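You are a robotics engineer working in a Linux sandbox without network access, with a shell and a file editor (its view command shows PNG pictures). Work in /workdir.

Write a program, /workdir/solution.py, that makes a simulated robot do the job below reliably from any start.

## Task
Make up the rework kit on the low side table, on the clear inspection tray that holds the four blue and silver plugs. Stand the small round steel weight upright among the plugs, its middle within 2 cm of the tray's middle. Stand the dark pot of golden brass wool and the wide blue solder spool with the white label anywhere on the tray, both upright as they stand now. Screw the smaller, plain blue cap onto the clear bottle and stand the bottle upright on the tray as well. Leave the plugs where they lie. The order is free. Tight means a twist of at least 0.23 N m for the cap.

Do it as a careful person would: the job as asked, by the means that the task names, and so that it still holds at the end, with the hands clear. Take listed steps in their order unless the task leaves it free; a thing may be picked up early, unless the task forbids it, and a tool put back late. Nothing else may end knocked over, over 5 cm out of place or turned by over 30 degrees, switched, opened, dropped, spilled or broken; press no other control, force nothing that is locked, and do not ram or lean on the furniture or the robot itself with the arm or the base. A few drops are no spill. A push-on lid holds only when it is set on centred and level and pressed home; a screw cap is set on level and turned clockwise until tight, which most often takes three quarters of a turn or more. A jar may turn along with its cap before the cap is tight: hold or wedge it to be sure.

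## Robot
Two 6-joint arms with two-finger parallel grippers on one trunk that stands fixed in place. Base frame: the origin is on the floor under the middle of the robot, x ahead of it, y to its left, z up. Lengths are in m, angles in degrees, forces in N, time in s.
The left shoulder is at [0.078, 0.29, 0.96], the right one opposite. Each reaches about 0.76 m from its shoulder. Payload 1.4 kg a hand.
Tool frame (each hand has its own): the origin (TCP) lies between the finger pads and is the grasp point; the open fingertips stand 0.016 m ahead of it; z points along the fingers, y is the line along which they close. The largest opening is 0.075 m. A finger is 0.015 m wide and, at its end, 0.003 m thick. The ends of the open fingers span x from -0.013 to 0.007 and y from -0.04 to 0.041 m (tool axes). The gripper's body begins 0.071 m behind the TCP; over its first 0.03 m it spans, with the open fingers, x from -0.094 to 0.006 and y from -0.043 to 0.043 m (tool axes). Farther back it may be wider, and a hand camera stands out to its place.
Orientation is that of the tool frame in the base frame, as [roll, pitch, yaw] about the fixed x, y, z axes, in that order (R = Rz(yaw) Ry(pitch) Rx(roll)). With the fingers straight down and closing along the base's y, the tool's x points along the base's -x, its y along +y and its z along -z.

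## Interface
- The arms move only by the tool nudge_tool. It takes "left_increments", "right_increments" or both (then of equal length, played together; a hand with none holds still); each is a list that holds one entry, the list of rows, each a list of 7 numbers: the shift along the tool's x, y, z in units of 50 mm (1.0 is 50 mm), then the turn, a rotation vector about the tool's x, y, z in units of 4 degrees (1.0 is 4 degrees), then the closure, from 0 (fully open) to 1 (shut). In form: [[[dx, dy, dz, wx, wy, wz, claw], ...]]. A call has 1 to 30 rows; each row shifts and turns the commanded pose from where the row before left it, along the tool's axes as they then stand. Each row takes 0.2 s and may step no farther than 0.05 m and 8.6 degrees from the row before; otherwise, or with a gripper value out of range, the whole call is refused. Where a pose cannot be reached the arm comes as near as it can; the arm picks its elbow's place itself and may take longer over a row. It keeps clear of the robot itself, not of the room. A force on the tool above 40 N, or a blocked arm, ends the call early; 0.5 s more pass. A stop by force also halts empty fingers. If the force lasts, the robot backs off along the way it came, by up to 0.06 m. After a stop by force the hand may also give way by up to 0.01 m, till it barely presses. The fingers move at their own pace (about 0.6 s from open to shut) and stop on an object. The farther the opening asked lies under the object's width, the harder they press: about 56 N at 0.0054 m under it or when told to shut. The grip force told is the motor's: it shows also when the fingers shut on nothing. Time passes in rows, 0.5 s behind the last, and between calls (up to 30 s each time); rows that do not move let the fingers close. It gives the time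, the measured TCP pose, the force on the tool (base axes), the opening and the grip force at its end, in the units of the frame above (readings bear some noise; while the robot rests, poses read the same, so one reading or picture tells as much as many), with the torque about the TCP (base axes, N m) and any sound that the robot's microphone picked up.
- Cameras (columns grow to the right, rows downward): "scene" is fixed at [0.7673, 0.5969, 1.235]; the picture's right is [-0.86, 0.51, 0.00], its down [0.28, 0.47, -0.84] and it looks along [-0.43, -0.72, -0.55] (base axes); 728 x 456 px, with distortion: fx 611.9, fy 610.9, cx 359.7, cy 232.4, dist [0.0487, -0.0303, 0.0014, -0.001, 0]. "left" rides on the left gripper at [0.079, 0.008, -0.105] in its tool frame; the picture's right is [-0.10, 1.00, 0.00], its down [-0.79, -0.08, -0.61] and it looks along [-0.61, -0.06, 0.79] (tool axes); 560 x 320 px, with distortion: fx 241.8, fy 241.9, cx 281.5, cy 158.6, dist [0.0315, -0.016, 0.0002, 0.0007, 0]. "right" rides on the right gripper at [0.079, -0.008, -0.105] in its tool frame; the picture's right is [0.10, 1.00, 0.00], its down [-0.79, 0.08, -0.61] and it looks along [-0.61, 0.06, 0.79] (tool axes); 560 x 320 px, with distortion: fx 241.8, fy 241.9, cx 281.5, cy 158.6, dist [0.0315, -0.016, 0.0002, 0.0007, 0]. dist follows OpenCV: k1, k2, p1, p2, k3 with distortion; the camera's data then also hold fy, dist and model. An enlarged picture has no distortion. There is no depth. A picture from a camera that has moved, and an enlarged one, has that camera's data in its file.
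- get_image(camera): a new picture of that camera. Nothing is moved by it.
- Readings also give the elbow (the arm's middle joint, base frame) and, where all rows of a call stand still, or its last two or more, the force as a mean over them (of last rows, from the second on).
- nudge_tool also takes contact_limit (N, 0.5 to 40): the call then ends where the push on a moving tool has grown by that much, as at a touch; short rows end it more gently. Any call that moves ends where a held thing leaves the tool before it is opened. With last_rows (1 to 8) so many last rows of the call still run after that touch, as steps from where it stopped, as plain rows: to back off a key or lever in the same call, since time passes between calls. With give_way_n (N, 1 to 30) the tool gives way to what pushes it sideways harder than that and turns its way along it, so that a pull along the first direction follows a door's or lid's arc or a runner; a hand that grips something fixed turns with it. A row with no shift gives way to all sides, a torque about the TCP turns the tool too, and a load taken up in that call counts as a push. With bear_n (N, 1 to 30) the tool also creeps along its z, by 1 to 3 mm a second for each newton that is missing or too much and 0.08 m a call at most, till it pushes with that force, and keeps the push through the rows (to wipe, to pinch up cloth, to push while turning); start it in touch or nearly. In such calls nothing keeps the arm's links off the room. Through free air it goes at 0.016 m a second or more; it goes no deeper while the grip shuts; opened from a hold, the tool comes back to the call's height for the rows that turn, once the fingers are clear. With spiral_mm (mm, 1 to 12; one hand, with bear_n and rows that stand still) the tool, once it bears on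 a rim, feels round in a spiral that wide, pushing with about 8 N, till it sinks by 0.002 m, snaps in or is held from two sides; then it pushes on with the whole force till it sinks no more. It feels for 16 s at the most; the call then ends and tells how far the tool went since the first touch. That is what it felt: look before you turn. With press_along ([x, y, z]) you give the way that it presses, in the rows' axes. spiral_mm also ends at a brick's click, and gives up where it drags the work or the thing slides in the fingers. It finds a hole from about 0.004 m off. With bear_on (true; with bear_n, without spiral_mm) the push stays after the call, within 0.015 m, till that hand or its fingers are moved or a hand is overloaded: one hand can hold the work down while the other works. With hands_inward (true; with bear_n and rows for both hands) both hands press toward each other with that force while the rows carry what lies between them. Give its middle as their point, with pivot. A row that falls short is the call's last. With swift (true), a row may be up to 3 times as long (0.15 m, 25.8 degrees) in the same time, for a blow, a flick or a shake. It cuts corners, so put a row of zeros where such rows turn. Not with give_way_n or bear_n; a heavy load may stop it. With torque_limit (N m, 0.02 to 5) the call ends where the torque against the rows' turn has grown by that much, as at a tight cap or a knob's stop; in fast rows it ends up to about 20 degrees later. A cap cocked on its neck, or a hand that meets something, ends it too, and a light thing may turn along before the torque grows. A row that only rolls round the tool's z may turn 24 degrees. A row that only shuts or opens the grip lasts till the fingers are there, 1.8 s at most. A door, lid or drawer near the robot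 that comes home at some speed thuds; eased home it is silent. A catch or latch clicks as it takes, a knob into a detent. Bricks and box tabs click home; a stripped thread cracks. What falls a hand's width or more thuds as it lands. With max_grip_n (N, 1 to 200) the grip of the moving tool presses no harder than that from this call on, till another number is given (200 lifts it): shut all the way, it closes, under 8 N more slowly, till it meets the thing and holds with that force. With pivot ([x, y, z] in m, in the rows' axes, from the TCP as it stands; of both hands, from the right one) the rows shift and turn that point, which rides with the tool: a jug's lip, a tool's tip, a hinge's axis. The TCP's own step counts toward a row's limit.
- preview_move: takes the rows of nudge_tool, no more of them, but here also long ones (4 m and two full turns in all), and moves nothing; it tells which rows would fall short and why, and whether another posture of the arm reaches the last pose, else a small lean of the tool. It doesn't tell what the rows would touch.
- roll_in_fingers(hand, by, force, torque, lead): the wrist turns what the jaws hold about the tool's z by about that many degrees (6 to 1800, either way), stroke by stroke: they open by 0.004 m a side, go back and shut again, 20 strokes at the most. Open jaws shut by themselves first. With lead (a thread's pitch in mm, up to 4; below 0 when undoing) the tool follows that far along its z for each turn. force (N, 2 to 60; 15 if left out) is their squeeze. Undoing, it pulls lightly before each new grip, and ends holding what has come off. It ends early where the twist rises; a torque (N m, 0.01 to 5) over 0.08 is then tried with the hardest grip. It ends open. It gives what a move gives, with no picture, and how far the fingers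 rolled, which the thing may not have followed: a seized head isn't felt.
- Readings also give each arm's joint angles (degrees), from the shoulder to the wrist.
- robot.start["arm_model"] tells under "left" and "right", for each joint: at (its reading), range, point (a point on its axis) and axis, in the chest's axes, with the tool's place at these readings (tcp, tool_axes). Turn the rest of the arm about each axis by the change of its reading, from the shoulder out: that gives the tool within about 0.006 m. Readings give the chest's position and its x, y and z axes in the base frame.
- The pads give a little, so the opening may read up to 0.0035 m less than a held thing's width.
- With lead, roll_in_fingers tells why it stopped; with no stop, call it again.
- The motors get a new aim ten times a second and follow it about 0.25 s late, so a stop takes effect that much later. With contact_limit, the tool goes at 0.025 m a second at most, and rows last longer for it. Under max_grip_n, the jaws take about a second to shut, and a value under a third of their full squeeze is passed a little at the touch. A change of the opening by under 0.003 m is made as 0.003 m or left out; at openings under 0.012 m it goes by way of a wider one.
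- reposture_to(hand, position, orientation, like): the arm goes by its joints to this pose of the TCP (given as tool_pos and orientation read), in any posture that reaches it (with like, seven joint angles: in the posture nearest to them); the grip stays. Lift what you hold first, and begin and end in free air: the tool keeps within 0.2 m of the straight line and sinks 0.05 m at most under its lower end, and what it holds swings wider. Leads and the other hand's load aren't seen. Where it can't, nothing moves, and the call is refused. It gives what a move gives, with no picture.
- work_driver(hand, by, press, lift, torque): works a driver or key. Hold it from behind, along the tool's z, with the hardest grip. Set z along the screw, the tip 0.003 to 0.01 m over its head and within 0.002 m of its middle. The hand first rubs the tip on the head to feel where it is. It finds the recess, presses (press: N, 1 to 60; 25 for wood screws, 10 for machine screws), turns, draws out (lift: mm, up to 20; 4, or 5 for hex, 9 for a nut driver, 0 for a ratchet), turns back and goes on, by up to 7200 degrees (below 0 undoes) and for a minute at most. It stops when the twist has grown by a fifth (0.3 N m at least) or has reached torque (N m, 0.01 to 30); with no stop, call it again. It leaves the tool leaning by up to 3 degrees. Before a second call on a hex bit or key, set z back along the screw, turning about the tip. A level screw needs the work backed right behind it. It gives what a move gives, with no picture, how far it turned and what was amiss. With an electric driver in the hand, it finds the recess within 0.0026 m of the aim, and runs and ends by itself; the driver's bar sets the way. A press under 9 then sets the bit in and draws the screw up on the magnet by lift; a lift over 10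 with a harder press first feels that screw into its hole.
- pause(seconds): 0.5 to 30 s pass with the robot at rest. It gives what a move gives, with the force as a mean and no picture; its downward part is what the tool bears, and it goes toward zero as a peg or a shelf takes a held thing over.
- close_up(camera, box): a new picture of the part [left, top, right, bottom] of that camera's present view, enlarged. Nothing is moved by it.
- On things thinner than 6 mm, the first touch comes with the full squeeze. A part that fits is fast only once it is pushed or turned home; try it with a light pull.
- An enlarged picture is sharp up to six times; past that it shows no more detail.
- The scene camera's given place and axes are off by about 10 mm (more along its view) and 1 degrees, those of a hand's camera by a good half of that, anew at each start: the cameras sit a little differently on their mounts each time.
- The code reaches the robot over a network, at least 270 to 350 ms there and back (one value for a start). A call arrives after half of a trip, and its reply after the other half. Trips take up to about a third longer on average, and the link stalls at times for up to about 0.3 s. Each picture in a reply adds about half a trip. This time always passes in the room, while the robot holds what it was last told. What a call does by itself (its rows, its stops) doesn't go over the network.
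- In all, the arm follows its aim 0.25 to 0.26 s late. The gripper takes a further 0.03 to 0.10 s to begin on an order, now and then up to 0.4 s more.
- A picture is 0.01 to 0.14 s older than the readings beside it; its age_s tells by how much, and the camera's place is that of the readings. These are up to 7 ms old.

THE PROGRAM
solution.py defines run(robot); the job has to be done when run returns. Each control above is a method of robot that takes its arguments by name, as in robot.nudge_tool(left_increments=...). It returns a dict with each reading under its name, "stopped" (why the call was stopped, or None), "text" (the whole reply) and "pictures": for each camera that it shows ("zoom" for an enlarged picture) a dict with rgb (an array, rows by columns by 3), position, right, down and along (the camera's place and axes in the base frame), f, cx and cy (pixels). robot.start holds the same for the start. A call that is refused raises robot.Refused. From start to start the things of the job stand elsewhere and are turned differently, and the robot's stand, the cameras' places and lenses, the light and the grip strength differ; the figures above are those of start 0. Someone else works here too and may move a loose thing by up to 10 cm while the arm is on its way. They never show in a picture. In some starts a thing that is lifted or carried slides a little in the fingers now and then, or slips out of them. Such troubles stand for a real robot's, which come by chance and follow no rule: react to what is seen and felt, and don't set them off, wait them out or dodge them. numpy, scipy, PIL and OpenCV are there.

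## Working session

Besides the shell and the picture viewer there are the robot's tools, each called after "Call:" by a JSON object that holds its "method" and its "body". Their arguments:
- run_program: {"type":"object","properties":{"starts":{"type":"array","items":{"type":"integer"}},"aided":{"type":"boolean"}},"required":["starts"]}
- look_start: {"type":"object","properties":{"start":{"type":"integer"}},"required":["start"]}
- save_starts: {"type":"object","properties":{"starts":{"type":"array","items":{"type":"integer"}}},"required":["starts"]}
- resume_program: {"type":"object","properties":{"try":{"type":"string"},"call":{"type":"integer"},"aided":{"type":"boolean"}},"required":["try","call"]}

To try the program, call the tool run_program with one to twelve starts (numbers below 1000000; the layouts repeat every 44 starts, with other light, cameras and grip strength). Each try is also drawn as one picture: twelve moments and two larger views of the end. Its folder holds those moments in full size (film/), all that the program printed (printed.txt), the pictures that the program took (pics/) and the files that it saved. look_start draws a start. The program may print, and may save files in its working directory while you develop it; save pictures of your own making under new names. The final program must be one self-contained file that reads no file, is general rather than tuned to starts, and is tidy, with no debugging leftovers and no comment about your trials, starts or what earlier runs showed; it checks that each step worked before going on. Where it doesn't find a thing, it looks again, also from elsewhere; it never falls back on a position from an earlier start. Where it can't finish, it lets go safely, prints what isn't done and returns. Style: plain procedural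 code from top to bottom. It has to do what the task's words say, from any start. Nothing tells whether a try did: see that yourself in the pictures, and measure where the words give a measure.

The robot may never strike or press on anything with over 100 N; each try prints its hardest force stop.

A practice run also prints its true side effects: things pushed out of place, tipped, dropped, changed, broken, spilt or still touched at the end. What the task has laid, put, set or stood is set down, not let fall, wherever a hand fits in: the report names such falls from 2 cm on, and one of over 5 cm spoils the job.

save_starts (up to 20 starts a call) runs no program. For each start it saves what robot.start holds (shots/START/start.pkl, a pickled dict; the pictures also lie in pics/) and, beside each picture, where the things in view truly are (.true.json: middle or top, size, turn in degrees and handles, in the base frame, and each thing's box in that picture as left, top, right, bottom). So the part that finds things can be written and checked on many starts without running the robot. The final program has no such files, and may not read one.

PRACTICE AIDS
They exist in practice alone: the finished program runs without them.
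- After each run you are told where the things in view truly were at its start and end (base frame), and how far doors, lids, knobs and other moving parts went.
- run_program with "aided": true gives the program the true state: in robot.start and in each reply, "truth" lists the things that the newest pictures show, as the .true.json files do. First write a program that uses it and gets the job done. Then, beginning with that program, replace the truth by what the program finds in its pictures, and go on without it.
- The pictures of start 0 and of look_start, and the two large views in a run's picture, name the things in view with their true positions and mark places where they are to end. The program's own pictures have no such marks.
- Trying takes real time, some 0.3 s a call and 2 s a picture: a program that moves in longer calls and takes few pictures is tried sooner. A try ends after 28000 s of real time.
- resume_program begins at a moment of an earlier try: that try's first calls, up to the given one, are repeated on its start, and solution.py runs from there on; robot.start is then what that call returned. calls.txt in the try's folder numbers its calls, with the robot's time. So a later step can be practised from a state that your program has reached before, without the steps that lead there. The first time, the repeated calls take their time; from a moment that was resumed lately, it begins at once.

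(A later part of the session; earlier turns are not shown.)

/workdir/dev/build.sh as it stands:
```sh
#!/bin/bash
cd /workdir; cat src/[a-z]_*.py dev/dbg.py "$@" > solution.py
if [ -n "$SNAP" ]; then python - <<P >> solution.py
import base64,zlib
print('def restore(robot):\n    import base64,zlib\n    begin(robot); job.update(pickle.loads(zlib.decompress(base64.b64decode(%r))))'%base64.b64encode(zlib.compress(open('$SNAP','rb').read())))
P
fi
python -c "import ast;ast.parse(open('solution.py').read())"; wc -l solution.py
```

```bash
cd /workdir && cp -r src bak/src_0650 && dev/build.sh && cat src/f_look.py
```

```text
2274 solution.py


# ----------------------------------------------------------------------------------------------
# Looking
# ----------------------------------------------------------------------------------------------
SEARCH_ORDER = ("tray", "spool", "pot", "cap", "capped bottle", "bottle", "weight")
WORKSPACE = np.array([0.55, -0.02, TABLE_TOP])
FIRM_FIT = 0.55

# How a thing that has fallen may have come to rest: leaning on something, or lying on its side.
FALLEN_AXES = [turn(np.radians(lean) * level(angle)) for lean, count in ((15, 8), (30, 8), (90, 20))
               for angle in np.arange(count) * 2 * np.pi / count]


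def search_tray(views, centre, reach):
    """The tray's best pose: its four blue plugs suggest poses, and its rim and ribs decide."""
    positions, step = grid(centre, reach, 0.006), np.radians(4)
    yaws, suggested = np.arange(0, np.pi, step), []
    plugs = np.array([(x, y + d, PLUG_TOP - 0.006) for x, y in PLUG_PLACES for d in (-0.01, 0.01)])
    around = np.array([(x + d, y, PLUG_TOP - 0.006) for x, y in PLUG_PLACES for d in (-0.03, 0.03)])
    for view in views:
        pose = camera_pose(view)
        blue = (view["planes"][..., BLUE] > 0.25 * view["planes"][..., GREY] + 8) & (view["covered"] == 0)
        blur = 0.006 * view["f"] / np.linalg.norm(centre - pose[0])
        blue = np.minimum(cv2.GaussianBlur(blue.astype(np.float32), (0, 0), blur), 0.3)
        scores = np.array([[sample(blue, project(view, positions[:, None] + points @ turn(UP * yaw).T, pose)[0]).sum(1)
                            for points in (plugs, around)] for yaw in yaws])
        scores = scores[:, 0] - scores[:, 1]
        for _ in range(12):
            k, i = np.unravel_index(scores.argmax(), scores.shape)
            suggested.append((positions[i], yaws[k]))
            alike, near = abs(np.sin(yaws - yaws[k])) < 0.2, np.linalg.norm(positions - positions[i], axis=1) < 0.025
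            scores[np.ix_(alike, near)] = -np.inf
    best = (-np.inf, centre, 0.0)
    for position, yaw in suggested:
        near = grid(position, 0.012, 0.004)
        for angle in yaw + np.radians([-6, -3, 0, 3, 6]):
            scores = evidence(views, "tray", near, turn(UP * angle), 0.005)
            best = max(best, (scores.max(), near[scores.argmax()], angle), key=score_of)
    return best


def search_machine(views):
    """Finds the machine, which faces the table and stands clear of the robot. Returns the evidence."""
    centre, rough = table_middle() * [1, 1, 0], []
    for yaw in np.radians(np.arange(0, 360, 6)):
        axes = turn(UP * yaw)
        front = max([(point - centre) @ axes[:, 0] for point in table_points()], default=0) + 0.01
        for middle in centre + (grid(np.zeros(3), 0.3, 0.12)[:18] + [front + 0.36, 0, 0]) @ axes.T:
            robot = -middle @ axes
            if robot[0] < -0.1 or abs(robot[1]) > CABINET_HALF + 0.1:
                near = middle + grid(np.zeros(3), 0.0525, 0.015) @ axes.T
                scores = evidence(views, "machine", near, axes, 0.02)
                rough.append((scores.max(), near[scores.argmax()], yaw))
    best = (-np.inf, centre, 0.0)
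    for _, position, rough_yaw in sorted(rough, key=score_of)[-8:]:
        for yaw in rough_yaw + np.radians(np.arange(-4, 4.1, 1.0)):
            near = grid(position, 0.027, 0.003)
            scores = evidence(views, "machine", near, turn(UP * yaw), 0.007)
            best = max(best, (scores.max(), near[scores.argmax()], yaw), key=score_of)
    put_machine(best[1], turn(UP * best[2]))
    return best[0]


def frame_box(camera, points, margin):
    """The part of a camera's view, in its pixels, that holds these points with a margin (m)."""
    view = dict(job["lens"][camera])
    if camera != "scene":
        position, axes = view["tool"] = read_pose(camera)
        view["place"], view["axes"] = position + axes @ view["place"], axes @ view["axes"]
    pixels, depths = project(view, np.array(points))
    pad = margin * view["f"] / np.maximum(depths, 0.05)[:, None]
    size = np.array(view["size"], float)
    low, high = np.clip((pixels - pad).min(0), 0, size), np.clip((pixels + pad).max(0), 0, size)
    half = size / 2 * np.clip(((high - low) / size).max(), 0.2, 1)
    middle = np.clip((low + high) / 2, half, size - half)
    return [int(round(value)) for value in np.r_[middle - half, middle + half]]


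def note_lenses(start):
    """Keeps each camera's lens, and its place in the base frame or on its tool."""
    job["lens"] = {}
    for camera, picture in start["pictures"].items():
        view = make_view(camera, picture)
        lens = {key: view[key] for key in ("camera", "f", "centre", "place", "axes")}
        if camera != "scene":
            position, axes = view["tool"]
            lens["place"], lens["axes"] = (view["place"] - position) @ axes, axes.T @ view["axes"]
        job["lens"][camera] = dict(lens, size=picture["rgb"].shape[1::-1])


def take(camera, points=None, margin=0.04):
    """A new view from a camera: all of it, or enlarged around some points."""
    box = [0, 0, *job["lens"][camera]["size"]] if points is None else frame_box(camera, points, margin)
    return make_view(camera, job["robot"].close_up(camera=camera, box=box)["pictures"]["zoom"])


def where_seen(view, name, reach=0.009):
    """Score, share in sight and position of the best match close to a thing's estimate; of like ones the nearest."""
    positions = grid(place_of(name), reach, 0.0015)
    scores, shares = match(view, name, positions, axes_of(name), 0.002)
    best = (scores - 6 * np.linalg.norm(positions - place_of(name), axis=1)).argmax()
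    return scores[best], shares[best], positions[best]


def things_shown(view, names):
    """The things that a view shows where they should be, and by how much their scores pass chance."""
    shown, eye = {}, camera_pose(view)[0]
    for name in names:
        score, share, position = where_seen(view, name)
        excess = score - CHANCE[name] * min(share / 0.6, 1)
        sideways = np.linalg.norm(np.cross(position - place_of(name), unit(position - eye)))
        if excess > 0 and share > 0.25 and sideways < 0.005:
            shown[name] = excess
    return shown


def absorb(view):
    """Updates the estimate from a view, and notes the things that it shows where they should be."""
    start, names = job["state"].copy(), [name for name in THINGS if name in job["known"]]
    fingers = [] if view["camera"] == "scene" else ["fingers"]
    view["covered"], view["fields"] = view["border"].copy(), {}
    if fingers and job["cover"].diagonal()[SLOT[view["camera"] + " mount"]][:3].max() > 0.002 ** 2:
        align(view, fingers)
        refine(view, fingers, start)
        start, fingers = job["state"].copy(), []
    view["fields"] = {}
    cover_robot(view)
    view["seen"] = []
    if not names:
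        return
    align(view, names)
    shown = things_shown(view, names)
    # While an arm's errors are unknown, some one outline can be made to fit almost any picture.
    if sum(shown.values()) > (0 if view["camera"] in job["aligned"] else FIRM_FIT):
        job["aligned"].add(view["camera"])
        view["seen"] = list(shown)
        refine(view, view["seen"] + fingers, start)
    else:
        job["state"] = start


def take_all(points=None, margin=0.07):
    """Views from all cameras, enlarged around these points or else around all that is on the table."""
    if points is None:
        points = [place_of(name) + 0.08 * UP for name in job["known"]] + table_points() + list(job["lost"].values())
    return [take(camera, points, margin) for camera in CAMERAS]


def search_closely(views, name, foot, axes):
    """The best evidence, foot and axes of a lying thing close to this pose."""
    middles, finds = grid(foot + half_height(name) * axes[:, 2], 0.006, 0.0015), []
    for turned in turn(np.outer(np.radians(np.arange(-12, 13, 4)), UP)) @ axes:
        feet = resting(name, middles, turned)
        scores = evidence(views, name, feet, turned, 0.003)
        finds.append((scores.max(), feet[scores.argmax()], turned))
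    return max(finds, key=score_of)


def search_fallen(views, name, centre, reach, closely):
    """Finds of a thing that leans or lies. They count for less, as what slips mostly stays upright."""
    rough = [search(views, name, centre, reach, axes, 0.004) for axes in FALLEN_AXES]
    lying = sorted((found for found in rough if found[2][2, 2] < 0.1), key=score_of)[-4:] if closely else []
    close = [search_closely(views, name, foot, axes) for _, foot, axes in lying]
    return [(score - less, foot, axes) for finds, less in ((rough, 0.2), (close, 0.1)) for score, foot, axes in finds]


def search_near(views, name, centre, reach, may_lean=False):
    """The best evidence, position and axes of a thing within reach of a centre."""
    if name == "tray":
        score, position, yaw = search_tray(views, centre, reach)
        return score, position, turn(UP * yaw)
    finds = [search(views, name, centre, reach, np.eye(3), 0.003)]
    if may_lean:
        finds += search_fallen(views, name, centre, reach / 3, closely=score_of(finds[0]) < FOUND + 0.15)
    if name == "cap" and "bottle" in standing():
        for height in np.linspace(CAP_SEAT, NECK_TOP, 5):
            feet = grid(place_of("bottle") + height * UP, 0.006, 0.002)
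            scores = evidence(views, name, feet, np.eye(3), 0.003)
            finds.append((scores.max(), feet[scores.argmax()], np.eye(3)))
    return max(finds, key=score_of)


def enter(views, name, position, axes):
    """Enters a thing that has been found, and fits it to the views."""
    if axes[2, 2] < 0.99:
        job["fallen"].add(name)
    height, lean = (0.004, 0.12) if name in job["fallen"] else (0.0003, 0.002)
    put(name, position, axes, [0.008, 0.008, height, lean, lean, 0.03 if name == "tray" else lean])
    for view in views:
        absorb(view)


def follow_up(views):
    """Searches for what the views don't show in its place. Tells whether all is as it was.

    It takes more to doubt a thing that some views do show, that has been set on the tray, or that was doubted before.
    The tray is always searched for, as half of its outline still fits where it is off by one row of plugs.
    """
    unchanged = True
    for name in standing():
        position = place_of(name)
        here = evidence(views, name, grid(position, 0.003, 0.0015), axes_of(name), 0.003).max()
        if here > FOUND and name != "tray":
            continue
        trust = 0.3 * (sum(name in view["seen"] for view in views) + is_placed(name))
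        score, elsewhere, axes = search_near(views, name, np.r_[position[:2], TABLE_TOP], 0.12, name in job["fallen"])
        needed = here + 0.3 if name == "tray" else 0.2 + trust
        if score > max(FOUND, needed) and np.linalg.norm(elsewhere - position) > 0.009:
            print(f"The {name} is seen in another place.")
            enter(views, name, elsewhere, axes)
            unchanged = False
        elif here < -0.2 - trust - 0.2 * job["doubted"].count(name):
            print(f"The {name} is not seen where it was.")
            job["doubted"].append(name)
            mark_lost(name)
            unchanged = False
    return unchanged


def review():
    """Looks with all cameras. Returns the things that each saw in their places, and whether all is as it was."""
    views = take_all()
    for view in views:
        absorb(view)
    return {view["camera"]: view["seen"] for view in views}, follow_up(views)


def search_lost(views, least, may_lean=False):
    """Searches the views for all that is lost, and enters what has at least this evidence."""
    for name in [name for name in SEARCH_ORDER if name in job["lost"]]:
        reach = 0.3 if name == "tray" else 0.36
        score, position, axes = search_near(views, name, job["lost"][name], reach, may_lean or name in job["fallen"])
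        if score > least:
            enter(views, name, position, axes)


def find_lost():
    """Looks for all that is lost, from ever more places. Tells whether all is found."""
    views = []
    for attempt in range(7):
        if not job["lost"]:
            break
        if attempt:
            idle = [hand for hand in HANDS if not load_of(hand)]
            hand, point = idle[attempt % len(idle)], next(iter(job["lost"].values()))
            if len(idle) > 1:
                park(other_hand(hand))
            point = point + (attempt > 2) * 0.12 * level(np.array(1.6 * attempt))
            any(travel(hand, way) for way in viewing_ways(hand, point)[:4])
        if attempt == 3 and not job["tight"] and "capped bottle" in job["lost"]:
            job["lost"].update(dict.fromkeys(("cap", "bottle"), job["lost"].pop("capped bottle")))
        # A thing that may lie any way round is only told by views of one moment, which agree best.
        if attempt == 0 or job["fallen"] & set(job["lost"]):
            views = new_views = take_all(margin=0.16)
        else:
            new_views = [take(hand)]
            views = views[-4:] + new_views
        for view in new_views:
            absorb(view)
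        search_lost(views, FOUND + 0.15 - 0.03 * attempt, attempt > 2)
        if attempt and (attempt == 6 or not job["lost"]):
            park(hand)
    return not job["lost"]


def survey(start):
    """Finds the machine, the tray and the things, and the errors of the arms and cameras."""
    note_lenses(start)
    views = [make_view(camera, start["pictures"][camera]) for camera in CAMERAS]
    cover_robot(views[0])
    job["lost"] = dict.fromkeys(("spool", "pot", "cap", "tray"), WORKSPACE)
    for name in list(job["lost"]):
        score, position, axes = search_near(views[:1], name, WORKSPACE, 0.3 if name == "tray" else 0.36)
        if score > 0.05:
            put(name, position, axes)
    for view in views:
        absorb(view)
    # Leaning about its own place, a hand draws its wrist back from whatever may hang above the table.
    starts = {hand: present_way(hand) for hand in HANDS}
    for headings in ((-20, -5), (-40, -35), (5, 25)):
        for hand, heading in zip(HANDS, headings):
            move(hand, [np.r_[starts[hand][:3] - 0.03 * UP, heading, 30]])
        for hand in HANDS:
            views.append(take(hand))
            absorb(views[-1])
        follow_up(views)
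        search_lost(views, FOUND)
        if search_machine(views) > 0.8 and job["aligned"] == set(CAMERAS):
            break
    job["lost"].update(bottle=table_middle(), weight=table_middle())
    for hand in HANDS:
        park(hand)
    views += take_all(margin=0.16)
    for view in views[-3:]:
        absorb(view)
    follow_up(views[-5:])
    search_machine(views)
    search_lost(views[-5:], FOUND)
    find_lost()
```

```bash
cd /workdir && cat src/g_act.py src/h_cap.py src/z_run.py
```

```text
# ----------------------------------------------------------------------------------------------
# Taking things up and setting them down
# ----------------------------------------------------------------------------------------------
SMALL_SLIDE, LARGE_SLIDE = 0.002, 0.006


def allow_slide(name, depth):
    """A held thing may have slid down in the fingers by about this much, and have swung a little between them."""
    down, across, still = -UP @ frame_of(name)[1], np.array([0.0, 1.0, 0.0]), np.zeros(3)
    motions = np.array([np.r_[depth * down, still], np.r_[0.001 * np.cross(down, across), still],
                        0.02 * np.r_[np.cross(across, own_pose(name)[0]), across]])
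    job["cover"][SLOT[name], SLOT[name]] += motions.T @ motions


def plan_entries(hand, name, way, opening):
    """How the open hand may come to a way at a thing, or leave it: from above or from the side, the best first.

    Each entry is two shifts of lift and back: where the hand waits clear of the thing, and from where it goes in.
    """
    is_on_body = "bottle" in name and way[2] < place_of(name)[2] + SHOULDER
    clear = place_of(name)[2] + SHOULDER + 0.018 - way[2] if is_on_body else clearing_lift(name)
    drawn_back = 0.04 * np.sin(np.radians(way[4]))
    entries = [[(clear + more, back), (clear, 0)] for more in (0.03, 0.016, 0.008) for back in (drawn_back, 0)]
    entries += [[(lift, SIDE_GAP + more), (min(lift, 0.01), DRUMS[name][0][0] + 0.014)]
                for lift in (LIFTS[-1], 0.008) for more in (0.02, 0)]
    entries = np.array(entries)
    shifts = np.concatenate([np.linspace(entries[:, 0], entries[:, 1], 3, axis=1),
                             np.linspace(entries[:, 1], 0.3 * entries[:, 1], 3, axis=1)], 1)
    ways = shifted(way + 0 * shifts[..., :1], shifts[..., 0], shifts[..., 1])
    waiting_rooms = room(hand, ways[:, 0], opening, in_transit=True) - 0.2
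    rooms = np.minimum(room(hand, ways, opening, (name,)).min(1), waiting_rooms)
    return entries[np.argsort(0.03 * np.arange(len(entries)) - np.minimum(rooms, 1.3))]


def come_over(hand, name, way, opening):
    """Brings the open hand near a way at a thing, and sees that the thing is still there.

    Returns the shift from which the hand is to go in, or None.
    """
    grip(hand, opening)
    make_room(hand, way)
    for waiting, near in plan_entries(hand, name, way, opening)[:3]:
        if travel(hand, shifted(way, *waiting)):
            seen, unchanged = review()
            # A hand's own camera may see little of a bottle's top, so there the other cameras may vouch for it.
            witnesses = sum(name in names for names in seen.values())
            is_there = name in seen[hand] or witnesses >= {"bottle": 2, "capped bottle": 1}.get(name, len(CAMERAS))
            return near if unchanged and is_there else None
    return None


def go_in(hand, name, offset, near):
    """Puts the open fingers around a thing. The offset is the way less the thing's foot."""
    def way(share, lift=0.0):
        return shifted(offset + np.r_[place_of(name), 0, 0], share * near[0] + lift, share * near[1])

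    if move(hand, [way(1.15), way(1.0)], 0.012):
        return False
    absorb(take(hand))
    settle(hand, way(0.95), 0.0015, 3)
    if move(hand, [way(0.0, 0.002)], 0.008):
        return False
    absorb(take(hand))
    for within in (0.002, 0.004):
        settle(hand, way(0.0), within, 2)
        if np.linalg.norm(true_pose(hand)[0] - way(0.0)[:3]) < 0.006:
            return True
    return False


def back_out(hand, name, opening):
    """Opens the fingers and takes them off a thing."""
    grip(hand, opening)
    way = present_way(hand)
    waiting, near = plan_entries(hand, name, way, opening)[0]
    move(hand, [shifted(way, *near), shifted(way, *waiting)], 0.01)


def lifted(hand, way):
    """The way over this one for a hand with a load: as high as there is room, up to what clears the plugs."""
    ways = shifted(np.tile(way, (len(LIFTS), 1)), LIFTS)
    rooms = room(hand, ways, job["reading"][hand + "_grip_width"], standing_under(hand, way), in_transit=True)
    return ways[np.minimum(rooms, 1.2).argmax()]


def standing_under(hand, way):
    """The bottle is no obstacle to the cap that is put on it or taken off it."""
    return ("bottle",) if load_of(hand) == ["cap"] and way[2] > TABLE_TOP + SHOULDER else ()


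def take_up(hand, name, way):
    """Grips a thing and lifts it. Tells whether the hand holds it."""
    offset, opening = way - np.r_[place_of(name), 0, 0], opening_for(name)
    near = come_over(hand, name, way, opening)
    if near is None:
        return False
    if not go_in(hand, name, offset, near) or abs(grip(hand, 0) - GRIPS[name][1]) > 0.006:
        widen(name, [0.003, 0.003, 0, 0, 0, 0])
        back_out(hand, name, opening)
        return False
    # The jaws centre the thing and square it between them.
    (position, tool), foot, axes = true_pose(hand), place_of(name), axes_of(name)
    across = tool[:, 1]
    squared = turn(np.cross(across, axes[:, 2]) * (across @ axes[:, 2])) @ axes
    job["vacated"].append(foot)
    job["held"][name] = hand
    put(name, foot + across * ((position - foot) @ across), squared, [0.002, 0.001, 0.002, 0.01, 0.02, 0.01])
    move(hand, [lifted(hand, way_of(position, tool))], 0.012)
    return name in job["held"]


def feet_on(anchor, spots):
    """Spots given in the frame of the tray or of the bottle, or else in the base frame."""
    return place_of(anchor) + spots @ axes_of(anchor).T if anchor else spots


def way_to_set(hand, name, foot, lean, skew):
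    return ways_to_set(hand, name, foot[None], np.array([lean]), np.array([skew]))[0, 0, 0]


def bring_over(hand, name, anchor, spots, costs):
    """Carries the held thing over one of the spots, and sees how it sits in the fingers.

    Returns that spot, the lean and the skew, or None.
    """
    slide = SMALL_SLIDE
    for _ in range(4):
        free = np.flatnonzero(has_room(name, feet_on(anchor, spots), 0.003) | (anchor == "bottle"))
        choices = plan_set_down(hand, name, feet_on(anchor, spots[free]), costs[free]) if len(free) else []
        for goal, lean, skew in choices:
            spot = spots[free[goal]]
            way = way_to_set(hand, name, feet_on(anchor, spot), lean, skew)
            make_room(hand, way)
            if travel(hand, lifted(hand, way)):
                break
            if name not in job["held"]:
                return None
        else:
            return None
        allow_slide(name, slide)
        seen, unchanged = review()
        if not find_lost() or name not in job["held"]:
            return None
        if unchanged and (any(name in names for names in seen.values()) or slide == LARGE_SLIDE):
            return spot, lean, skew
        slide = LARGE_SLIDE if unchanged else SMALL_SLIDE
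    return None


def let_go(hand, name, foot):
    """Opens the fingers and takes them off a thing that now stands at this foot."""
    del job["held"][name]
    job["fallen"].discard(name)
    put(name, foot, np.eye(3), [0.003, 0.003, 0.001, 0.002, 0.002, 0.002])
    back_out(hand, name, opening_for(name))


def set_down(hand, name, anchor, spots, costs):
    """Stands the held thing on one of the spots. Tells whether it did."""
    choice = bring_over(hand, name, anchor, spots, costs)
    if choice is None:
        return False
    spot, lean, skew = choice

    def way(height):
        return way_to_set(hand, name, feet_on(anchor, spot) + height * UP, lean, skew)

    for attempt in range(3):
        for height in (0.027, 0.009)[attempt > 0:]:
            move(hand, [way(min(height, lifted(hand, way(0))[2] - way(0)[2] - 0.002))], 0.008)
            if name not in job["held"]:
                return False
            absorb(take(hand))
        above, lag = feel_down(hand, way(0), 0.012)
        if name not in job["held"]:
            return False
        if above < 0.005 * (attempt + 1):
            let_go(hand, name, np.r_[place_of(name)[:2], feet_on(anchor, spot)[2]])
            return True
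        move(hand, [shifted(present_way(hand), lag + 0.012)], 0.008)
        if name not in job["held"]:
            return False
        allow_slide(name, LARGE_SLIDE)
        review()
    return False


def carry(name, anchor, spots, costs):
    """One carry of a thing to one of the spots, or to where it can be gripped anew on the way."""
    plan = plan_carry(name, feet_on(anchor, spots), costs) if len(spots) else None
    if plan is None:
        return False
    hand, way, midway = plan
    if not take_up(hand, name, way):
        job["failed grips"].setdefault(name, []).append((hand, way[4]))
        return False
    job["failed grips"].pop(name, None)
    if midway is not None:
        return set_down(hand, name, None, midway[None], np.zeros(1))
    return seat_cap(hand) if anchor == "bottle" else set_down(hand, name, anchor, spots, costs)


# ----------------------------------------------------------------------------------------------
# Capping the bottle
# ----------------------------------------------------------------------------------------------
TIGHT_TWIST, LEAST_TURN, CAP_LEAN = 0.5, 250.0, 14.0

# The cap's path onto the neck: share of its lean, shift toward its high side, and height over the neck's top.
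CAP_PATH = [(1.0, -0.003, 0.008), (1.0, -0.003, -0.001), (1.0, 0.003, -0.002), (0.5, 0.005, -0.004),
            (0.0, 0.007, -0.008)]


def join_cap(foot):
    """From here on the bottle at this foot and its cap are one thing."""
    put("capped bottle", foot, np.eye(3), [0.003, 0.003, 0.0003, 0.002, 0.002, 0.002])
    job["known"] -= {"cap", "bottle"}
    job["fallen"] -= {"cap", "bottle"}
    job["turned"] = 0.0


def seat_cap(hand):
    """Hooks the held cap over the neck with its low side, draws it level, lowers it and lets go of it."""
    choice = bring_over(hand, "cap", "bottle", NECK_TOP * UP[None], np.zeros(1))
    if choice is None:
        return False

    def way(lean, share, shift, height):
        flat = way_to_set(hand, "cap", feet_on("bottle", (NECK_TOP + height) * UP), share * lean, choice[2])
        return shifted(flat, -DRUMS["cap"][0][0] * abs(np.sin(np.radians(share * lean))), -np.sign(lean) * shift)

    def lean_room(lean):
        ways = np.array([way(lean, *stage) for stage in [(1.0, 0.0, 0.018), *CAP_PATH]])
        return min(room(hand, ways, GRIPS["cap"][1], ("bottle",)).min(), 1.2)

    leans = sorted((CAP_LEAN, -CAP_LEAN), key=lean_room, reverse=True)
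    leans = [leans[0]] + [lean for lean in leans[1:] if lean_room(lean) > 0.8]
    for attempt in range(6):
        lean = leans[attempt % len(leans)]
        move(hand, [way(lean, 1.0, -0.003, 0.016)], 0.008)
        if "cap" not in job["held"]:
            return False
        for view in take_all([feet_on("bottle", z * UP) for z in (0.1, 0.17)], 0.035):
            absorb(view)
        for stage in CAP_PATH:
            move(hand, [way(lean, *stage)], 0.008)
            if "cap" not in job["held"]:
                return False
        here = present_way(hand)
        above, lag = feel_down(hand, np.r_[here[:2], way(lean, 0.0, 0.0, -0.0105)[2], here[3:]], 0.004)
        if "cap" not in job["held"]:
            return False
        if above < 0:
            foot = np.r_[place_of("cap")[:2], place_of("bottle")[2]]
            del job["held"]["cap"]
            join_cap(foot)
            back_out(hand, "capped bottle", opening_for("cap"))
            return True
        move(hand, [shifted(present_way(hand), lag + 0.0325 - above)], 0.008)
        widen("bottle", [0.004, 0.004, 0, 0, 0, 0])
        if "cap" not in job["held"]:
            return False
        allow_slide("cap", SMALL_SLIDE)
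        review()
        if job["lost"]:
            return False
    return False


def cap_is_seated():
    if not {"cap", "bottle"} <= set(standing()):
        return False
    return np.linalg.norm(place_of("cap") - feet_on("bottle", CAP_SEAT * UP)) < 0.006 and lean_of("cap") < UPRIGHT


def turned_from(hand, way):
    """How far the hand stands turned clockwise from a way."""
    return (way[3] - present_way(hand)[3] + 180) % 360 - 180


def turn_stroke(capper, start, length):
    """Turns the gripped cap from a way. Returns the angle turned, and whether both wrists felt the cap bind."""
    def twist():
        return (job["reading"][capper + "_moment"][2] - job["reading"][other_hand(capper) + "_moment"][2]) / 2

    idle, gone, is_stiff = twist(), 0.0, True
    for _ in range(20):
        # A stop on torque lets the wrist go slack, so where the cap may be stiff it is turned in short steps instead.
        angles = gone + (np.array([2.0, 4.0]) if is_stiff else np.arange(length - gone, 0, -3)[::-1])
        stopped = move(capper, rolled(start, angles), **({} if is_stiff else {"torque_limit": 0.3}))
        before, gone = gone, turned_from(capper, start)
        if min(twist(), twist() - idle) > TIGHT_TWIST:
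            return gone, True
        if gone > length - 3 or "out of reach" in (stopped or ""):
            break
        is_stiff = bool(stopped) or twist() > 0.2 or (is_stiff and gone - before < 2)
    return gone, False


def turn_cap(capper, first, length):
    """Turns the cap stroke by stroke till it binds, and binds again under a new grip. Tells whether it is tight.

    Each stroke is this long and starts at the first way, which is given from the bottle's foot.
    """
    has_bound, start = False, first + np.r_[place_of("capped bottle"), 0, 0]
    for _ in range(int(1000 / length)):
        settle(capper, start, 0.0015, 2)
        short = max(turned_from(capper, start), 0)
        if short > length / 2 or abs(grip(capper, 0) - GRIPS["cap"][1]) > 0.005:
            return False
        gone, binds = turn_stroke(capper, rolled(start, [short])[0], length - short)
        if binds and job["turned"] + gone < LEAST_TURN:
            # A cap that binds this early sits askew: it is turned back, to be tried again.
            move(capper, rolled(present_way(capper), -np.arange(2.0, max(gone, 0) + 5, 2.0)), torque_limit=1.0)
            return False
        job["turned"] += gone
        if binds:
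            move(capper, rolled(present_way(capper), np.array([-2.0, -4.0])))
        if binds and has_bound and gone < 20:
            print(f"The cap binds at over {TIGHT_TWIST} N m after {job['turned']:.0f} degrees.")
            return True
        if gone < 6 and not binds:
            return False
        has_bound = binds
        grip(capper, STROKE_OPENING)
        if binds:
            # The twist may have shifted the bottle, and the hand that holds it.
            widen("capped bottle", [0.005, 0.005, 0, 0, 0, 0])
            for view in take_all([feet_on("capped bottle", z * UP) for z in (0.0, 0.16)], 0.06):
                absorb(view)
            start = first + np.r_[place_of("capped bottle"), 0, 0]
        move(capper, rolled(start, np.linspace(short + gone, 0, 6)[1:]))
    return False


def tighten():
    """One hand holds the bottle's body while the other screws the cap down."""
    name = "capped bottle"
    _, capper, *ways = plan_hold(place_of(name))
    holder = other_hand(capper)
    hold, first, last = ways - np.r_[place_of(name), 0, 0]
    job["tried holds"].append(ways[0])
    near = come_over(holder, name, ways[0], FULL_OPENING)
    if near is None:
        return False
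    if go_in(holder, name, hold, near) and abs(grip(holder, 0) - 2 * DRUMS[name][0][0]) < 0.006:
        widen(name, [0.002, 0.002, 0, 0.01, 0.01, 0])
        near = come_over(capper, name, first + np.r_[place_of(name), 0, 0], STROKE_OPENING)
        if near is not None:
            job["tight"] = go_in(capper, name, first, near) and turn_cap(capper, first, first[3] - last[3])
            back_out(capper, name, STROKE_OPENING)
        park(capper)
    back_out(holder, name, FULL_OPENING)
    if name in job["known"]:
        put(name, place_of(name), np.eye(3), [0.004, 0.004, 0.0003, 0.002, 0.002, 0.002])
    return job["tight"]


def take_cap_off():
    """A bottle can't be carried by a cap that only lies on it, so that goes back on the table."""
    foot = place_of("capped bottle")
    job["known"].discard("capped bottle")
    for name, height in (("bottle", 0.0), ("cap", CAP_SEAT)):
        put(name, foot + height * UP, np.eye(3), [0.002, 0.002, 0.001, 0.002, 0.002, 0.002])
    spots = free_spots("cap")
    return carry("cap", None, spots, 3 * np.linalg.norm(spots - foot, axis=1))


def cap_bottle():
    """The next step toward a tight cap: make room for both hands, seat the cap, or tighten it."""
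    bottle = "capped bottle" if "capped bottle" in job["known"] else "bottle"
    merit = -np.inf if bottle in job["fallen"] else capping_merit(bottle, place_of(bottle))
    if merit < (0.9 if bottle == "bottle" else -0.5):
        spots, costs = capping_spots(bottle, merit + 0.4)
        if len(spots) and bottle == "capped bottle" and job["turned"] < 45:
            return take_cap_off()
        if len(spots) or merit == -np.inf:
            return carry(bottle, None, spots, costs)
    return tighten() if bottle == "capped bottle" else carry("cap", "bottle", CAP_SEAT * UP[None], np.zeros(1))


# ----------------------------------------------------------------------------------------------
# The job
# ----------------------------------------------------------------------------------------------
KIT = ("weight", "pot", "spool", "capped bottle")
STEP_WORDS = {"weight": "standing the weight among the plugs", "pot": "standing the pot on the tray",
              "spool": "standing the spool on the tray", "cap": "screwing the cap tight",
              "capped bottle": "standing the bottle on the tray"}


def is_placed(name):
    if name not in KIT or not {name, "tray"} <= set(standing()) or name in job["fallen"] or lean_of(name) > UPRIGHT:
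        return False
    offset = abs((place_of(name) - place_of("tray")) @ axes_of("tray"))[:2]
    return np.linalg.norm(offset) < 0.016 if name == "weight" else (offset < TRAY_HALF - DRUMS[name][0][0]).all()


def steps_left():
    steps = [name for name in KIT[:3] if not is_placed(name)] + ["cap"] * (not job["tight"])
    return steps + ["capped bottle"] * (not is_placed("capped bottle"))


def is_hemmed_in(step):
    return step in SQUAT and max(merits.max() for merits, _ in grips_on(step).values()) < 0.5


def do_step(step):
    if step == "cap":
        return cap_bottle()
    later = [name for name in KIT if name != step and not is_placed(name)]
    return carry(step, "tray", *goal_spots(step, later))


def free_hands():
    """Sets down on the table whatever a hand still holds, and draws both hands back."""
    for name, hand in list(job["held"].items()):
        spots = free_spots(name)
        if not set_down(hand, name, None, spots, 3 * np.linalg.norm(spots - place_of(name), axis=1)) and load_of(hand):
            here = present_way(hand)
            feel_down(hand, here, place_of(name)[2] - TABLE_TOP + 0.012)
            if load_of(hand):
                let_go(hand, name, place_of(name))
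                job["fallen"].add(name)
    for hand in sorted(HANDS, key=lambda side: -true_pose(side)[0][0]):
        park(hand)
        if job["claw"][hand] > 0:
            grip(hand, FULL_OPENING)


def take_stock():
    """Brings the estimate of where everything stands up to date."""
    review()
    find_lost()
    if cap_is_seated():
        join_cap(place_of("bottle"))


def work():
    """Does step after step. One that keeps failing, or whose thing is hemmed in, waits for the others."""
    failures = dict.fromkeys(STEP_WORDS, 0)
    for _ in range(40):
        steps = [step for step in steps_left() if failures[step] < 7 and (job["tight"] or step != "capped bottle")]
        if not steps or job["lost"]:
            return
        step = min(steps, key=lambda step: failures[step] // 2 + is_hemmed_in(step) + 2 * (step == "capped bottle"))
        failures[step] += not do_step(step)
        free_hands()
        take_stock()


def run(robot):
    job.clear()
    job.update(robot=robot, reading=robot.start, tight=False, turned=0.0, vacated=[], doubted=[])
    job.update(lean={hand: np.zeros(6) for hand in HANDS}, claw=dict.fromkeys(HANDS, 0.0))
    job.update({"failed grips": {}, "tried holds": [], "random": np.random.default_rng(0)})
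    reset_estimate()
    try:
        survey(robot.start)
        work()
    except robot.Refused as refusal:
        print("The robot refused a call:", refusal)
        free_hands()
    for name in job["lost"]:
        print(f"The {name} could not be found.")
    for step in steps_left():
        print(f"Not done: {STEP_WORDS[step]}.")
    if not steps_left():
        print("The kit is made up.")
```

Call:
{"method": "run_program", "body": {"starts": [200,156,244,288,125,303,164,332,333,334,335,336], "aided": true}}

```text
start 200: the program ran to its end; ended at 770 s after 375 calls; force stops 0; side effects: none; picture: runs/045_start200/film.png
truly, at the start (base frame, m): test weight middle [0.332, -0.103, 0.682], turned -76.0 degrees; parts tray middle [0.621, 0.03, 0.668], turned 135.0 degrees; brass wool pot middle [0.469, -0.049, 0.678], turned -134.0 degrees; solder spool middle [0.525, -0.101, 0.68], turned -135.0 degrees; brine bottle middle [0.51, -0.24, 0.728], turned 168.0 degrees; data plug middle [0.554, 0.019, 0.674], turned -135.0 degrees; cap middle [0.437, -0.154, 0.673], turned 135.0 degrees; data plug middle [0.61, -0.037, 0.674], turned -135.0 degrees; data plug middle [0.631, 0.097, 0.674], turned -135.0 degrees; data plug middle [0.688, 0.04, 0.674], turned -135.0 degrees
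truly, at the end (base frame, m): test weight middle [0.619, 0.029, 0.692], turned -27.0 degrees; parts tray middle [0.621, 0.03, 0.668], turned 135.0 degrees; brass wool pot middle [0.583, 0.142, 0.682], turned -111.0 degrees; solder spool middle [0.519, 0.059, 0.684], turned -135.0 degrees; brine bottle middle [0.661, -0.077, 0.732], turned -170.0 degrees
The tray is seen in another place.
The weight is seen in another place.
The cap binds at over 0.5 N m after 435 degrees.
The kit is made up.

start 156: the program ran to its end; ended at 751 s after 371 calls; force stops 0; side effects: none; picture: runs/045_start156/film.png
truly, at the start (base frame, m): test weight middle [0.332, -0.103, 0.682], turned -76.0 degrees; parts tray middle [0.621, 0.03, 0.668], turned 135.0 degrees; brass wool pot middle [0.469, -0.049, 0.678], turned -134.0 degrees; solder spool middle [0.525, -0.101, 0.68], turned -135.0 degrees; brine bottle middle [0.51, -0.24, 0.728], turned 168.0 degrees; inspection machine take-up spool middle [0.473, 0.233, 1.175], turned to 0.0 degrees (shut 0.0, open 360.0); cap middle [0.437, -0.154, 0.673], turned 135.0 degrees; data plug middle [0.554, 0.019, 0.674], turned -135.0 degrees; data plug middle [0.61, -0.037, 0.674], turned -135.0 degrees; data plug middle [0.631, 0.097, 0.674], turned -135.0 degrees; data plug middle [0.688, 0.04, 0.674], turned -135.0 degrees
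truly, at the end (base frame, m): test weight middle [0.628, 0.027, 0.692], turned -32.0 degrees; parts tray middle [0.621, 0.03, 0.668], turned 135.0 degrees; brass wool pot middle [0.595, 0.134, 0.682], turned -111.0 degrees; solder spool middle [0.523, 0.058, 0.684], turned -122.0 degrees; brine bottle middle [0.645, -0.077, 0.732], turned -178.0 degrees; inspection machine take-up spool middle [0.473, 0.233, 1.175], turned to 0.0 degrees (shut 0.0, open 360.0)
truly, parts that move: inspection machine take-up spool turns from 0 (shut) to 360 (open) degrees: 0 at the start, 0 to 0 on the way, 0 at the end
The tray is seen in another place.
The weight is seen in another place.
The cap binds at over 0.5 N m after 435 degrees.
The kit is made up.

start 244: the program ran to its end; ended at 752 s after 362 calls; force stops 0; side effects: none; picture: runs/045_start244/film.png
truly, at the start (base frame, m): test weight middle [0.332, -0.103, 0.682], turned -76.0 degrees; parts tray middle [0.621, 0.03, 0.668], turned 135.0 degrees; brass wool pot middle [0.469, -0.049, 0.678], turned -134.0 degrees; solder spool middle [0.525, -0.101, 0.68], turned -135.0 degrees; brine bottle middle [0.51, -0.24, 0.728], turned 168.0 degrees; cap middle [0.437, -0.154, 0.673], turned 135.0 degrees; inspection machine take-up spool middle [0.473, 0.233, 1.175], turned to 0.0 degrees (shut 0.0, open 360.0); data plug middle [0.554, 0.019, 0.674], turned -135.0 degrees; data plug middle [0.61, -0.037, 0.674], turned -135.0 degrees
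truly, at the end (base frame, m): test weight middle [0.622, 0.026, 0.692], turned -15.0 degrees; parts tray middle [0.621, 0.03, 0.668], turned 135.0 degrees; brass wool pot middle [0.582, 0.145, 0.682], turned -111.0 degrees; solder spool middle [0.518, 0.059, 0.684], turned -122.0 degrees; brine bottle middle [0.654, -0.08, 0.732], turned -178.0 degrees; inspection machine take-up spool middle [0.473, 0.233, 1.175], turned to 0.0 degrees (shut 0.0, open 360.0)
truly, parts that move: inspection machine take-up spool turns from 0 (shut) to 360 (open) degrees: 0 at the start, 0 to 0 on the way, 0 at the end
The cap binds at over 0.5 N m after 434 degrees.
#355 SHORT right row 1 (row 1: the arm can't take that pose from this posture; short by 0.0 m and 4.0 degrees)
The kit is made up.

start 288: the program ran to its end; ended at 673 s after 315 calls; force stops 0; side effects: none; picture: runs/045_start288/film.png
truly, at the start (base frame, m): test weight middle [0.332, -0.103, 0.682], turned -76.0 degrees; parts tray middle [0.621, 0.03, 0.668], turned 135.0 degrees; brass wool pot middle [0.469, -0.049, 0.678], turned -134.0 degrees; solder spool middle [0.525, -0.101, 0.68], turned -135.0 degrees; brine bottle middle [0.51, -0.24, 0.728], turned 168.0 degrees; cap middle [0.437, -0.154, 0.673], turned 135.0 degrees; data plug middle [0.554, 0.019, 0.674], turned -135.0 degrees; inspection machine take-up spool middle [0.473, 0.233, 1.175], turned to 0.0 degrees (shut 0.0, open 360.0); data plug middle [0.61, -0.037, 0.674], turned -135.0 degrees; data plug middle [0.631, 0.097, 0.674], turned -135.0 degrees; data plug middle [0.688, 0.04, 0.674], turned -135.0 degrees
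truly, at the end (base frame, m): test weight middle [0.623, 0.027, 0.692], turned -8.0 degrees; parts tray middle [0.621, 0.03, 0.668], turned 135.0 degrees; brass wool pot middle [0.594, 0.133, 0.682], turned -112.0 degrees; solder spool middle [0.518, 0.062, 0.684], turned -122.0 degrees; brine bottle middle [0.653, -0.076, 0.732], turned -177.0 degrees; inspection machine take-up spool middle [0.473, 0.233, 1.175], turned to 0.0 degrees (shut 0.0, open 360.0)
truly, parts that move: inspection machine take-up spool turns from 0 (shut) to 360 (open) degrees: 0 at the start, 0 to 0 on the way, 0 at the end
The cap binds at over 0.5 N m after 435 degrees.
The kit is made up.

start 125: the program ran to its end; ended at 703 s after 321 calls; force stops 0; side effects: none; picture: runs/045_start125/film.png
truly, at the start (base frame, m): test weight middle [0.529, 0.052, 0.682], turned 56.0 degrees; parts tray middle [0.674, -0.015, 0.668], turned 91.0 degrees; brass wool pot middle [0.466, 0.172, 0.678], turned 178.0 degrees; solder spool middle [0.448, -0.044, 0.68], turned -176.0 degrees; brine bottle middle [0.349, -0.099, 0.728], turned 136.0 degrees; cap middle [0.359, 0.02, 0.673], turned 90.0 degrees; data plug middle [0.618, 0.024, 0.674], turned -179.0 degrees; data plug middle [0.62, -0.056, 0.674], turned -179.0 degrees; data plug middle [0.728, 0.026, 0.674], turned -179.0 degrees
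truly, at the end (base frame, m): test weight middle [0.677, -0.015, 0.692], turned 112.0 degrees; parts tray middle [0.674, -0.015, 0.668], turned 91.0 degrees; brass wool pot middle [0.626, -0.114, 0.682], turned -158.0 degrees; solder spool middle [0.627, 0.081, 0.684], turned -162.0 degrees; brine bottle middle [0.728, 0.08, 0.732], turned 163.0 degrees
truly, parts that move: inspection machine take-up spool turns from 0 (shut) to 360 (open) degrees: 0 at the start, 0 to 0 on the way, 0 at the end
The cap binds at over 0.5 N m after 435 degrees.
The kit is made up.

start 303: the program ran to its end; ended at 722 s after 329 calls; force stops 0; side effects: none; picture: runs/045_start303/film.png
truly, at the start (base frame, m): test weight middle [0.472, 0.131, 0.682], turned -155.0 degrees; parts tray middle [0.687, -0.03, 0.668], turned 90.0 degrees; brass wool pot middle [0.525, 0.041, 0.678], turned -1.0 degrees; solder spool middle [0.528, -0.093, 0.68], turned 88.0 degrees; brine bottle middle [0.51, -0.179, 0.728], turned 174.0 degrees; cap middle [0.427, -0.03, 0.673], turned 90.0 degrees; data plug middle [0.632, -0.07, 0.674], turned 180.0 degrees
truly, at the end (base frame, m): test weight middle [0.691, -0.031, 0.692], turned 158.0 degrees; parts tray middle [0.687, -0.03, 0.668], turned 90.0 degrees; brass wool pot middle [0.64, 0.067, 0.682], turned -25.0 degrees; solder spool middle [0.641, -0.126, 0.684], turned 129.0 degrees; brine bottle middle [0.745, 0.065, 0.732], turned 161.0 degrees
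truly, parts that move: inspection machine take-up spool turns from 0 (shut) to 360 (open) degrees: 0 at the start, 0 to 0 on the way, 0 at the end
The cap binds at over 0.5 N m after 437 degrees.
The kit is made up.

start 164: the program ran to its end; ended at 578 s after 272 calls; force stops 0; side effects: none; picture: runs/045_start164/film.png
truly, at the start (base frame, m): test weight middle [0.445, -0.038, 0.682], turned -91.0 degrees; parts tray middle [0.66, -0.169, 0.668], turned 90.0 degrees; brass wool pot middle [0.467, -0.116, 0.678], turned 4.0 degrees; solder spool middle [0.494, -0.202, 0.68], turned -3.0 degrees; brine bottle middle [0.42, -0.297, 0.728], turned 9.0 degrees; cap middle [0.4, -0.169, 0.673], turned 90.0 degrees; data plug middle [0.605, -0.209, 0.674], turned 180.0 degrees; data plug middle [0.605, -0.129, 0.674], turned 180.0 degrees
truly, at the end (base frame, m): test weight middle [0.662, -0.167, 0.692], turned -145.0 degrees; parts tray middle [0.66, -0.169, 0.668], turned 90.0 degrees; brass wool pot middle [0.609, -0.266, 0.682], turned -39.0 degrees; solder spool middle [0.612, -0.067, 0.684], turned 50.0 degrees; brine bottle middle [0.715, -0.075, 0.732], turned 26.0 degrees; data plug middle [0.605, -0.209, 0.674], turned -180.0 degrees; data plug middle [0.605, -0.129, 0.674], turned -180.0 degrees
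truly, parts that move: inspection machine take-up spool turns from 0 (shut) to 360 (open) degrees: 0 at the start, 0 to 0 on the way, 0 at the end
The cap binds at over 0.5 N m after 437 degrees.
The kit is made up.

start 332: the program ran to its end; ended at 734 s after 361 calls; force stops 0; side effects: none; picture: runs/045_start332/film.png
truly, at the start (base frame, m): test weight middle [0.332, -0.103, 0.682], turned -76.0 degrees; parts tray middle [0.621, 0.03, 0.668], turned 135.0 degrees; brass wool pot middle [0.469, -0.049, 0.678], turned -134.0 degrees; solder spool middle [0.525, -0.101, 0.68], turned -135.0 degrees; brine bottle middle [0.51, -0.24, 0.728], turned 168.0 degrees; cap middle [0.437, -0.154, 0.673], turned 135.0 degrees; data plug middle [0.554, 0.019, 0.674], turned -135.0 degrees
truly, at the end (base frame, m): test weight middle [0.622, 0.029, 0.692], turned -14.0 degrees; parts tray middle [0.621, 0.03, 0.668], turned 135.0 degrees; brass wool pot middle [0.583, 0.144, 0.682], turned -111.0 degrees; solder spool middle [0.647, -0.073, 0.684], turned -106.0 degrees; brine bottle middle [0.52, 0.063, 0.732], turned -165.0 degrees; cap middle [0.52, 0.063, 0.792], turned 90.0 degrees
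The cap binds at over 0.5 N m after 435 degrees.
#354 SHORT right row 1 (row 1: the arm can't take that pose from this posture; short by 0.0 m and 3.0 degrees)
The kit is made up.

start 333: the program ran to its end; ended at 602 s after 288 calls; force stops 0; side effects: none; picture: runs/045_start333/film.png
truly, at the start (base frame, m): test weight middle [0.392, 0.17, 0.682], turned 15.0 degrees; parts tray middle [0.64, 0.002, 0.668], turned 84.0 degrees; brass wool pot middle [0.422, 0.09, 0.678], turned 97.0 degrees; solder spool middle [0.459, -0.005, 0.68], turned -180.0 degrees; brine bottle middle [0.436, -0.11, 0.728], turned -14.0 degrees; cap middle [0.359, 0.02, 0.673], turned 90.0 degrees; data plug middle [0.581, -0.032, 0.674], turned 174.0 degrees; data plug middle [0.589, 0.047, 0.674], turned 174.0 degrees
truly, at the end (base frame, m): test weight middle [0.643, 0.003, 0.692], turned -2.0 degrees; parts tray middle [0.64, 0.002, 0.668], turned 84.0 degrees; brass wool pot middle [0.581, -0.09, 0.682], turned 92.0 degrees; solder spool middle [0.599, 0.102, 0.684], turned -140.0 degrees; brine bottle middle [0.702, 0.09, 0.732], turned 11.0 degrees
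truly, parts that move: inspection machine take-up spool turns from 0 (shut) to 360 (open) degrees: 0 at the start, 0 to 0 on the way, 0 at the end
The cap binds at over 0.5 N m after 436 degrees.
The kit is made up.

start 334: the program ran to its end; ended at 637 s after 310 calls; force stops 0; side effects: none; picture: runs/045_start334/film.png
truly, at the start (base frame, m): test weight middle [0.438, 0.142, 0.682], turned 85.0 degrees; parts tray middle [0.61, 0.018, 0.668], turned 90.0 degrees; brass wool pot middle [0.356, 0.181, 0.678], turned 93.0 degrees; solder spool middle [0.45, -0.007, 0.68], turned 180.0 degrees; brine bottle middle [0.34, -0.109, 0.728], turned 155.0 degrees; cap middle [0.35, 0.018, 0.673], turned 90.0 degrees; data plug middle [0.555, 0.058, 0.674], turned 180.0 degrees; inspection machine take-up spool middle [0.649, 0.03, 1.175], turned to 0.0 degrees (shut 0.0, open 360.0); data plug middle [0.555, -0.022, 0.674], turned 180.0 degrees
truly, at the end (base frame, m): test weight middle [0.612, 0.015, 0.692], turned 64.0 degrees; parts tray middle [0.61, 0.018, 0.668], turned 90.0 degrees; brass wool pot middle [0.663, 0.119, 0.682], turned 100.0 degrees; solder spool middle [0.562, -0.083, 0.684], turned -179.0 degrees; brine bottle middle [0.567, 0.113, 0.732], turned -169.0 degrees; cap middle [0.567, 0.113, 0.792], turned 40.0 degrees
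truly, parts that move: inspection machine take-up spool turns from 0 (shut) to 360 (open) degrees: 0 at the start, 0 to 0 on the way, 0 at the end
#154 SHORT left  row 8 (row 8: the arm would meet the robot's body; short by 0.007 m and 0.0 degrees)
The cap binds at over 0.5 N m after 436 degrees.
The kit is made up.

start 335: the program ran to its end; ended at 649 s after 303 calls; force stops 0; side effects: none; picture: runs/045_start335/film.png
truly, at the start (base frame, m): test weight middle [0.43, 0.184, 0.682], turned 81.0 degrees; parts tray middle [0.66, -0.006, 0.668], turned 81.0 degrees; brass wool pot middle [0.448, 0.082, 0.678], turned 9.0 degrees; solder spool middle [0.468, -0.002, 0.68], turned -11.0 degrees; brine bottle middle [0.472, -0.113, 0.728], turned 72.0 degrees; cap middle [0.373, 0.02, 0.673], turned 90.0 degrees; data plug middle [0.6, -0.037, 0.674], turned 171.0 degrees
truly, at the end (base frame, m): test weight middle [0.657, -0.007, 0.692], turned 113.0 degrees; parts tray middle [0.66, -0.006, 0.668], turned 81.0 degrees; brass wool pot middle [0.63, 0.113, 0.682], turned -8.0 degrees; solder spool middle [0.599, -0.092, 0.684], turned 79.0 degrees; brine bottle middle [0.734, 0.081, 0.732], turned 90.0 degrees
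truly, parts that move: inspection machine take-up spool turns from 0 (shut) to 360 (open) degrees: 0 at the start, 0 to 0 on the way, 0 at the end
The weight is seen in another place.
The cap binds at over 0.5 N m after 437 degrees.
#296 SHORT left  row 1 (row 1: the arm is stretched; short by 0.0 m and 3.0 degrees)
The kit is made up.

start 336: the program ran to its end; ended at 713 s after 360 calls; force stops 0; side effects: none; picture: runs/045_start336/film.png
truly, at the start (base frame, m): test weight middle [0.4, 0.067, 0.682], turned 97.0 degrees; parts tray middle [0.633, 0.125, 0.668], turned 140.0 degrees; brass wool pot middle [0.489, -0.008, 0.678], turned -135.0 degrees; solder spool middle [0.549, -0.054, 0.68], turned -135.0 degrees; brine bottle middle [0.592, -0.155, 0.728], turned 43.0 degrees; cap middle [0.46, -0.107, 0.673], turned 135.0 degrees; inspection machine take-up spool middle [0.544, 0.233, 1.175], turned to 0.0 degrees (shut 0.0, open 360.0); data plug middle [0.567, 0.109, 0.674], turned -130.0 degrees; data plug middle [0.628, 0.057, 0.674], turned -130.0 degrees; data plug middle [0.638, 0.193, 0.674], turned -130.0 degrees
truly, at the end (base frame, m): test weight middle [0.635, 0.125, 0.692], turned 155.0 degrees; parts tray middle [0.633, 0.125, 0.668], turned 140.0 degrees; brass wool pot middle [0.595, 0.227, 0.682], turned -107.0 degrees; solder spool middle [0.678, 0.021, 0.684], turned -100.0 degrees; brine bottle middle [0.533, 0.145, 0.732], turned 87.0 degrees; cap middle [0.533, 0.145, 0.792], turned 51.0 degrees; inspection machine take-up spool middle [0.544, 0.233, 1.175], turned to 0.0 degrees (shut 0.0, open 360.0)
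truly, parts that move: inspection machine take-up spool turns from 0 (shut) to 360 (open) degrees: 0 at the start, 0 to 0 on the way, 0 at the end
The cap binds at over 0.5 N m after 433 degrees.
The kit is made up.
```

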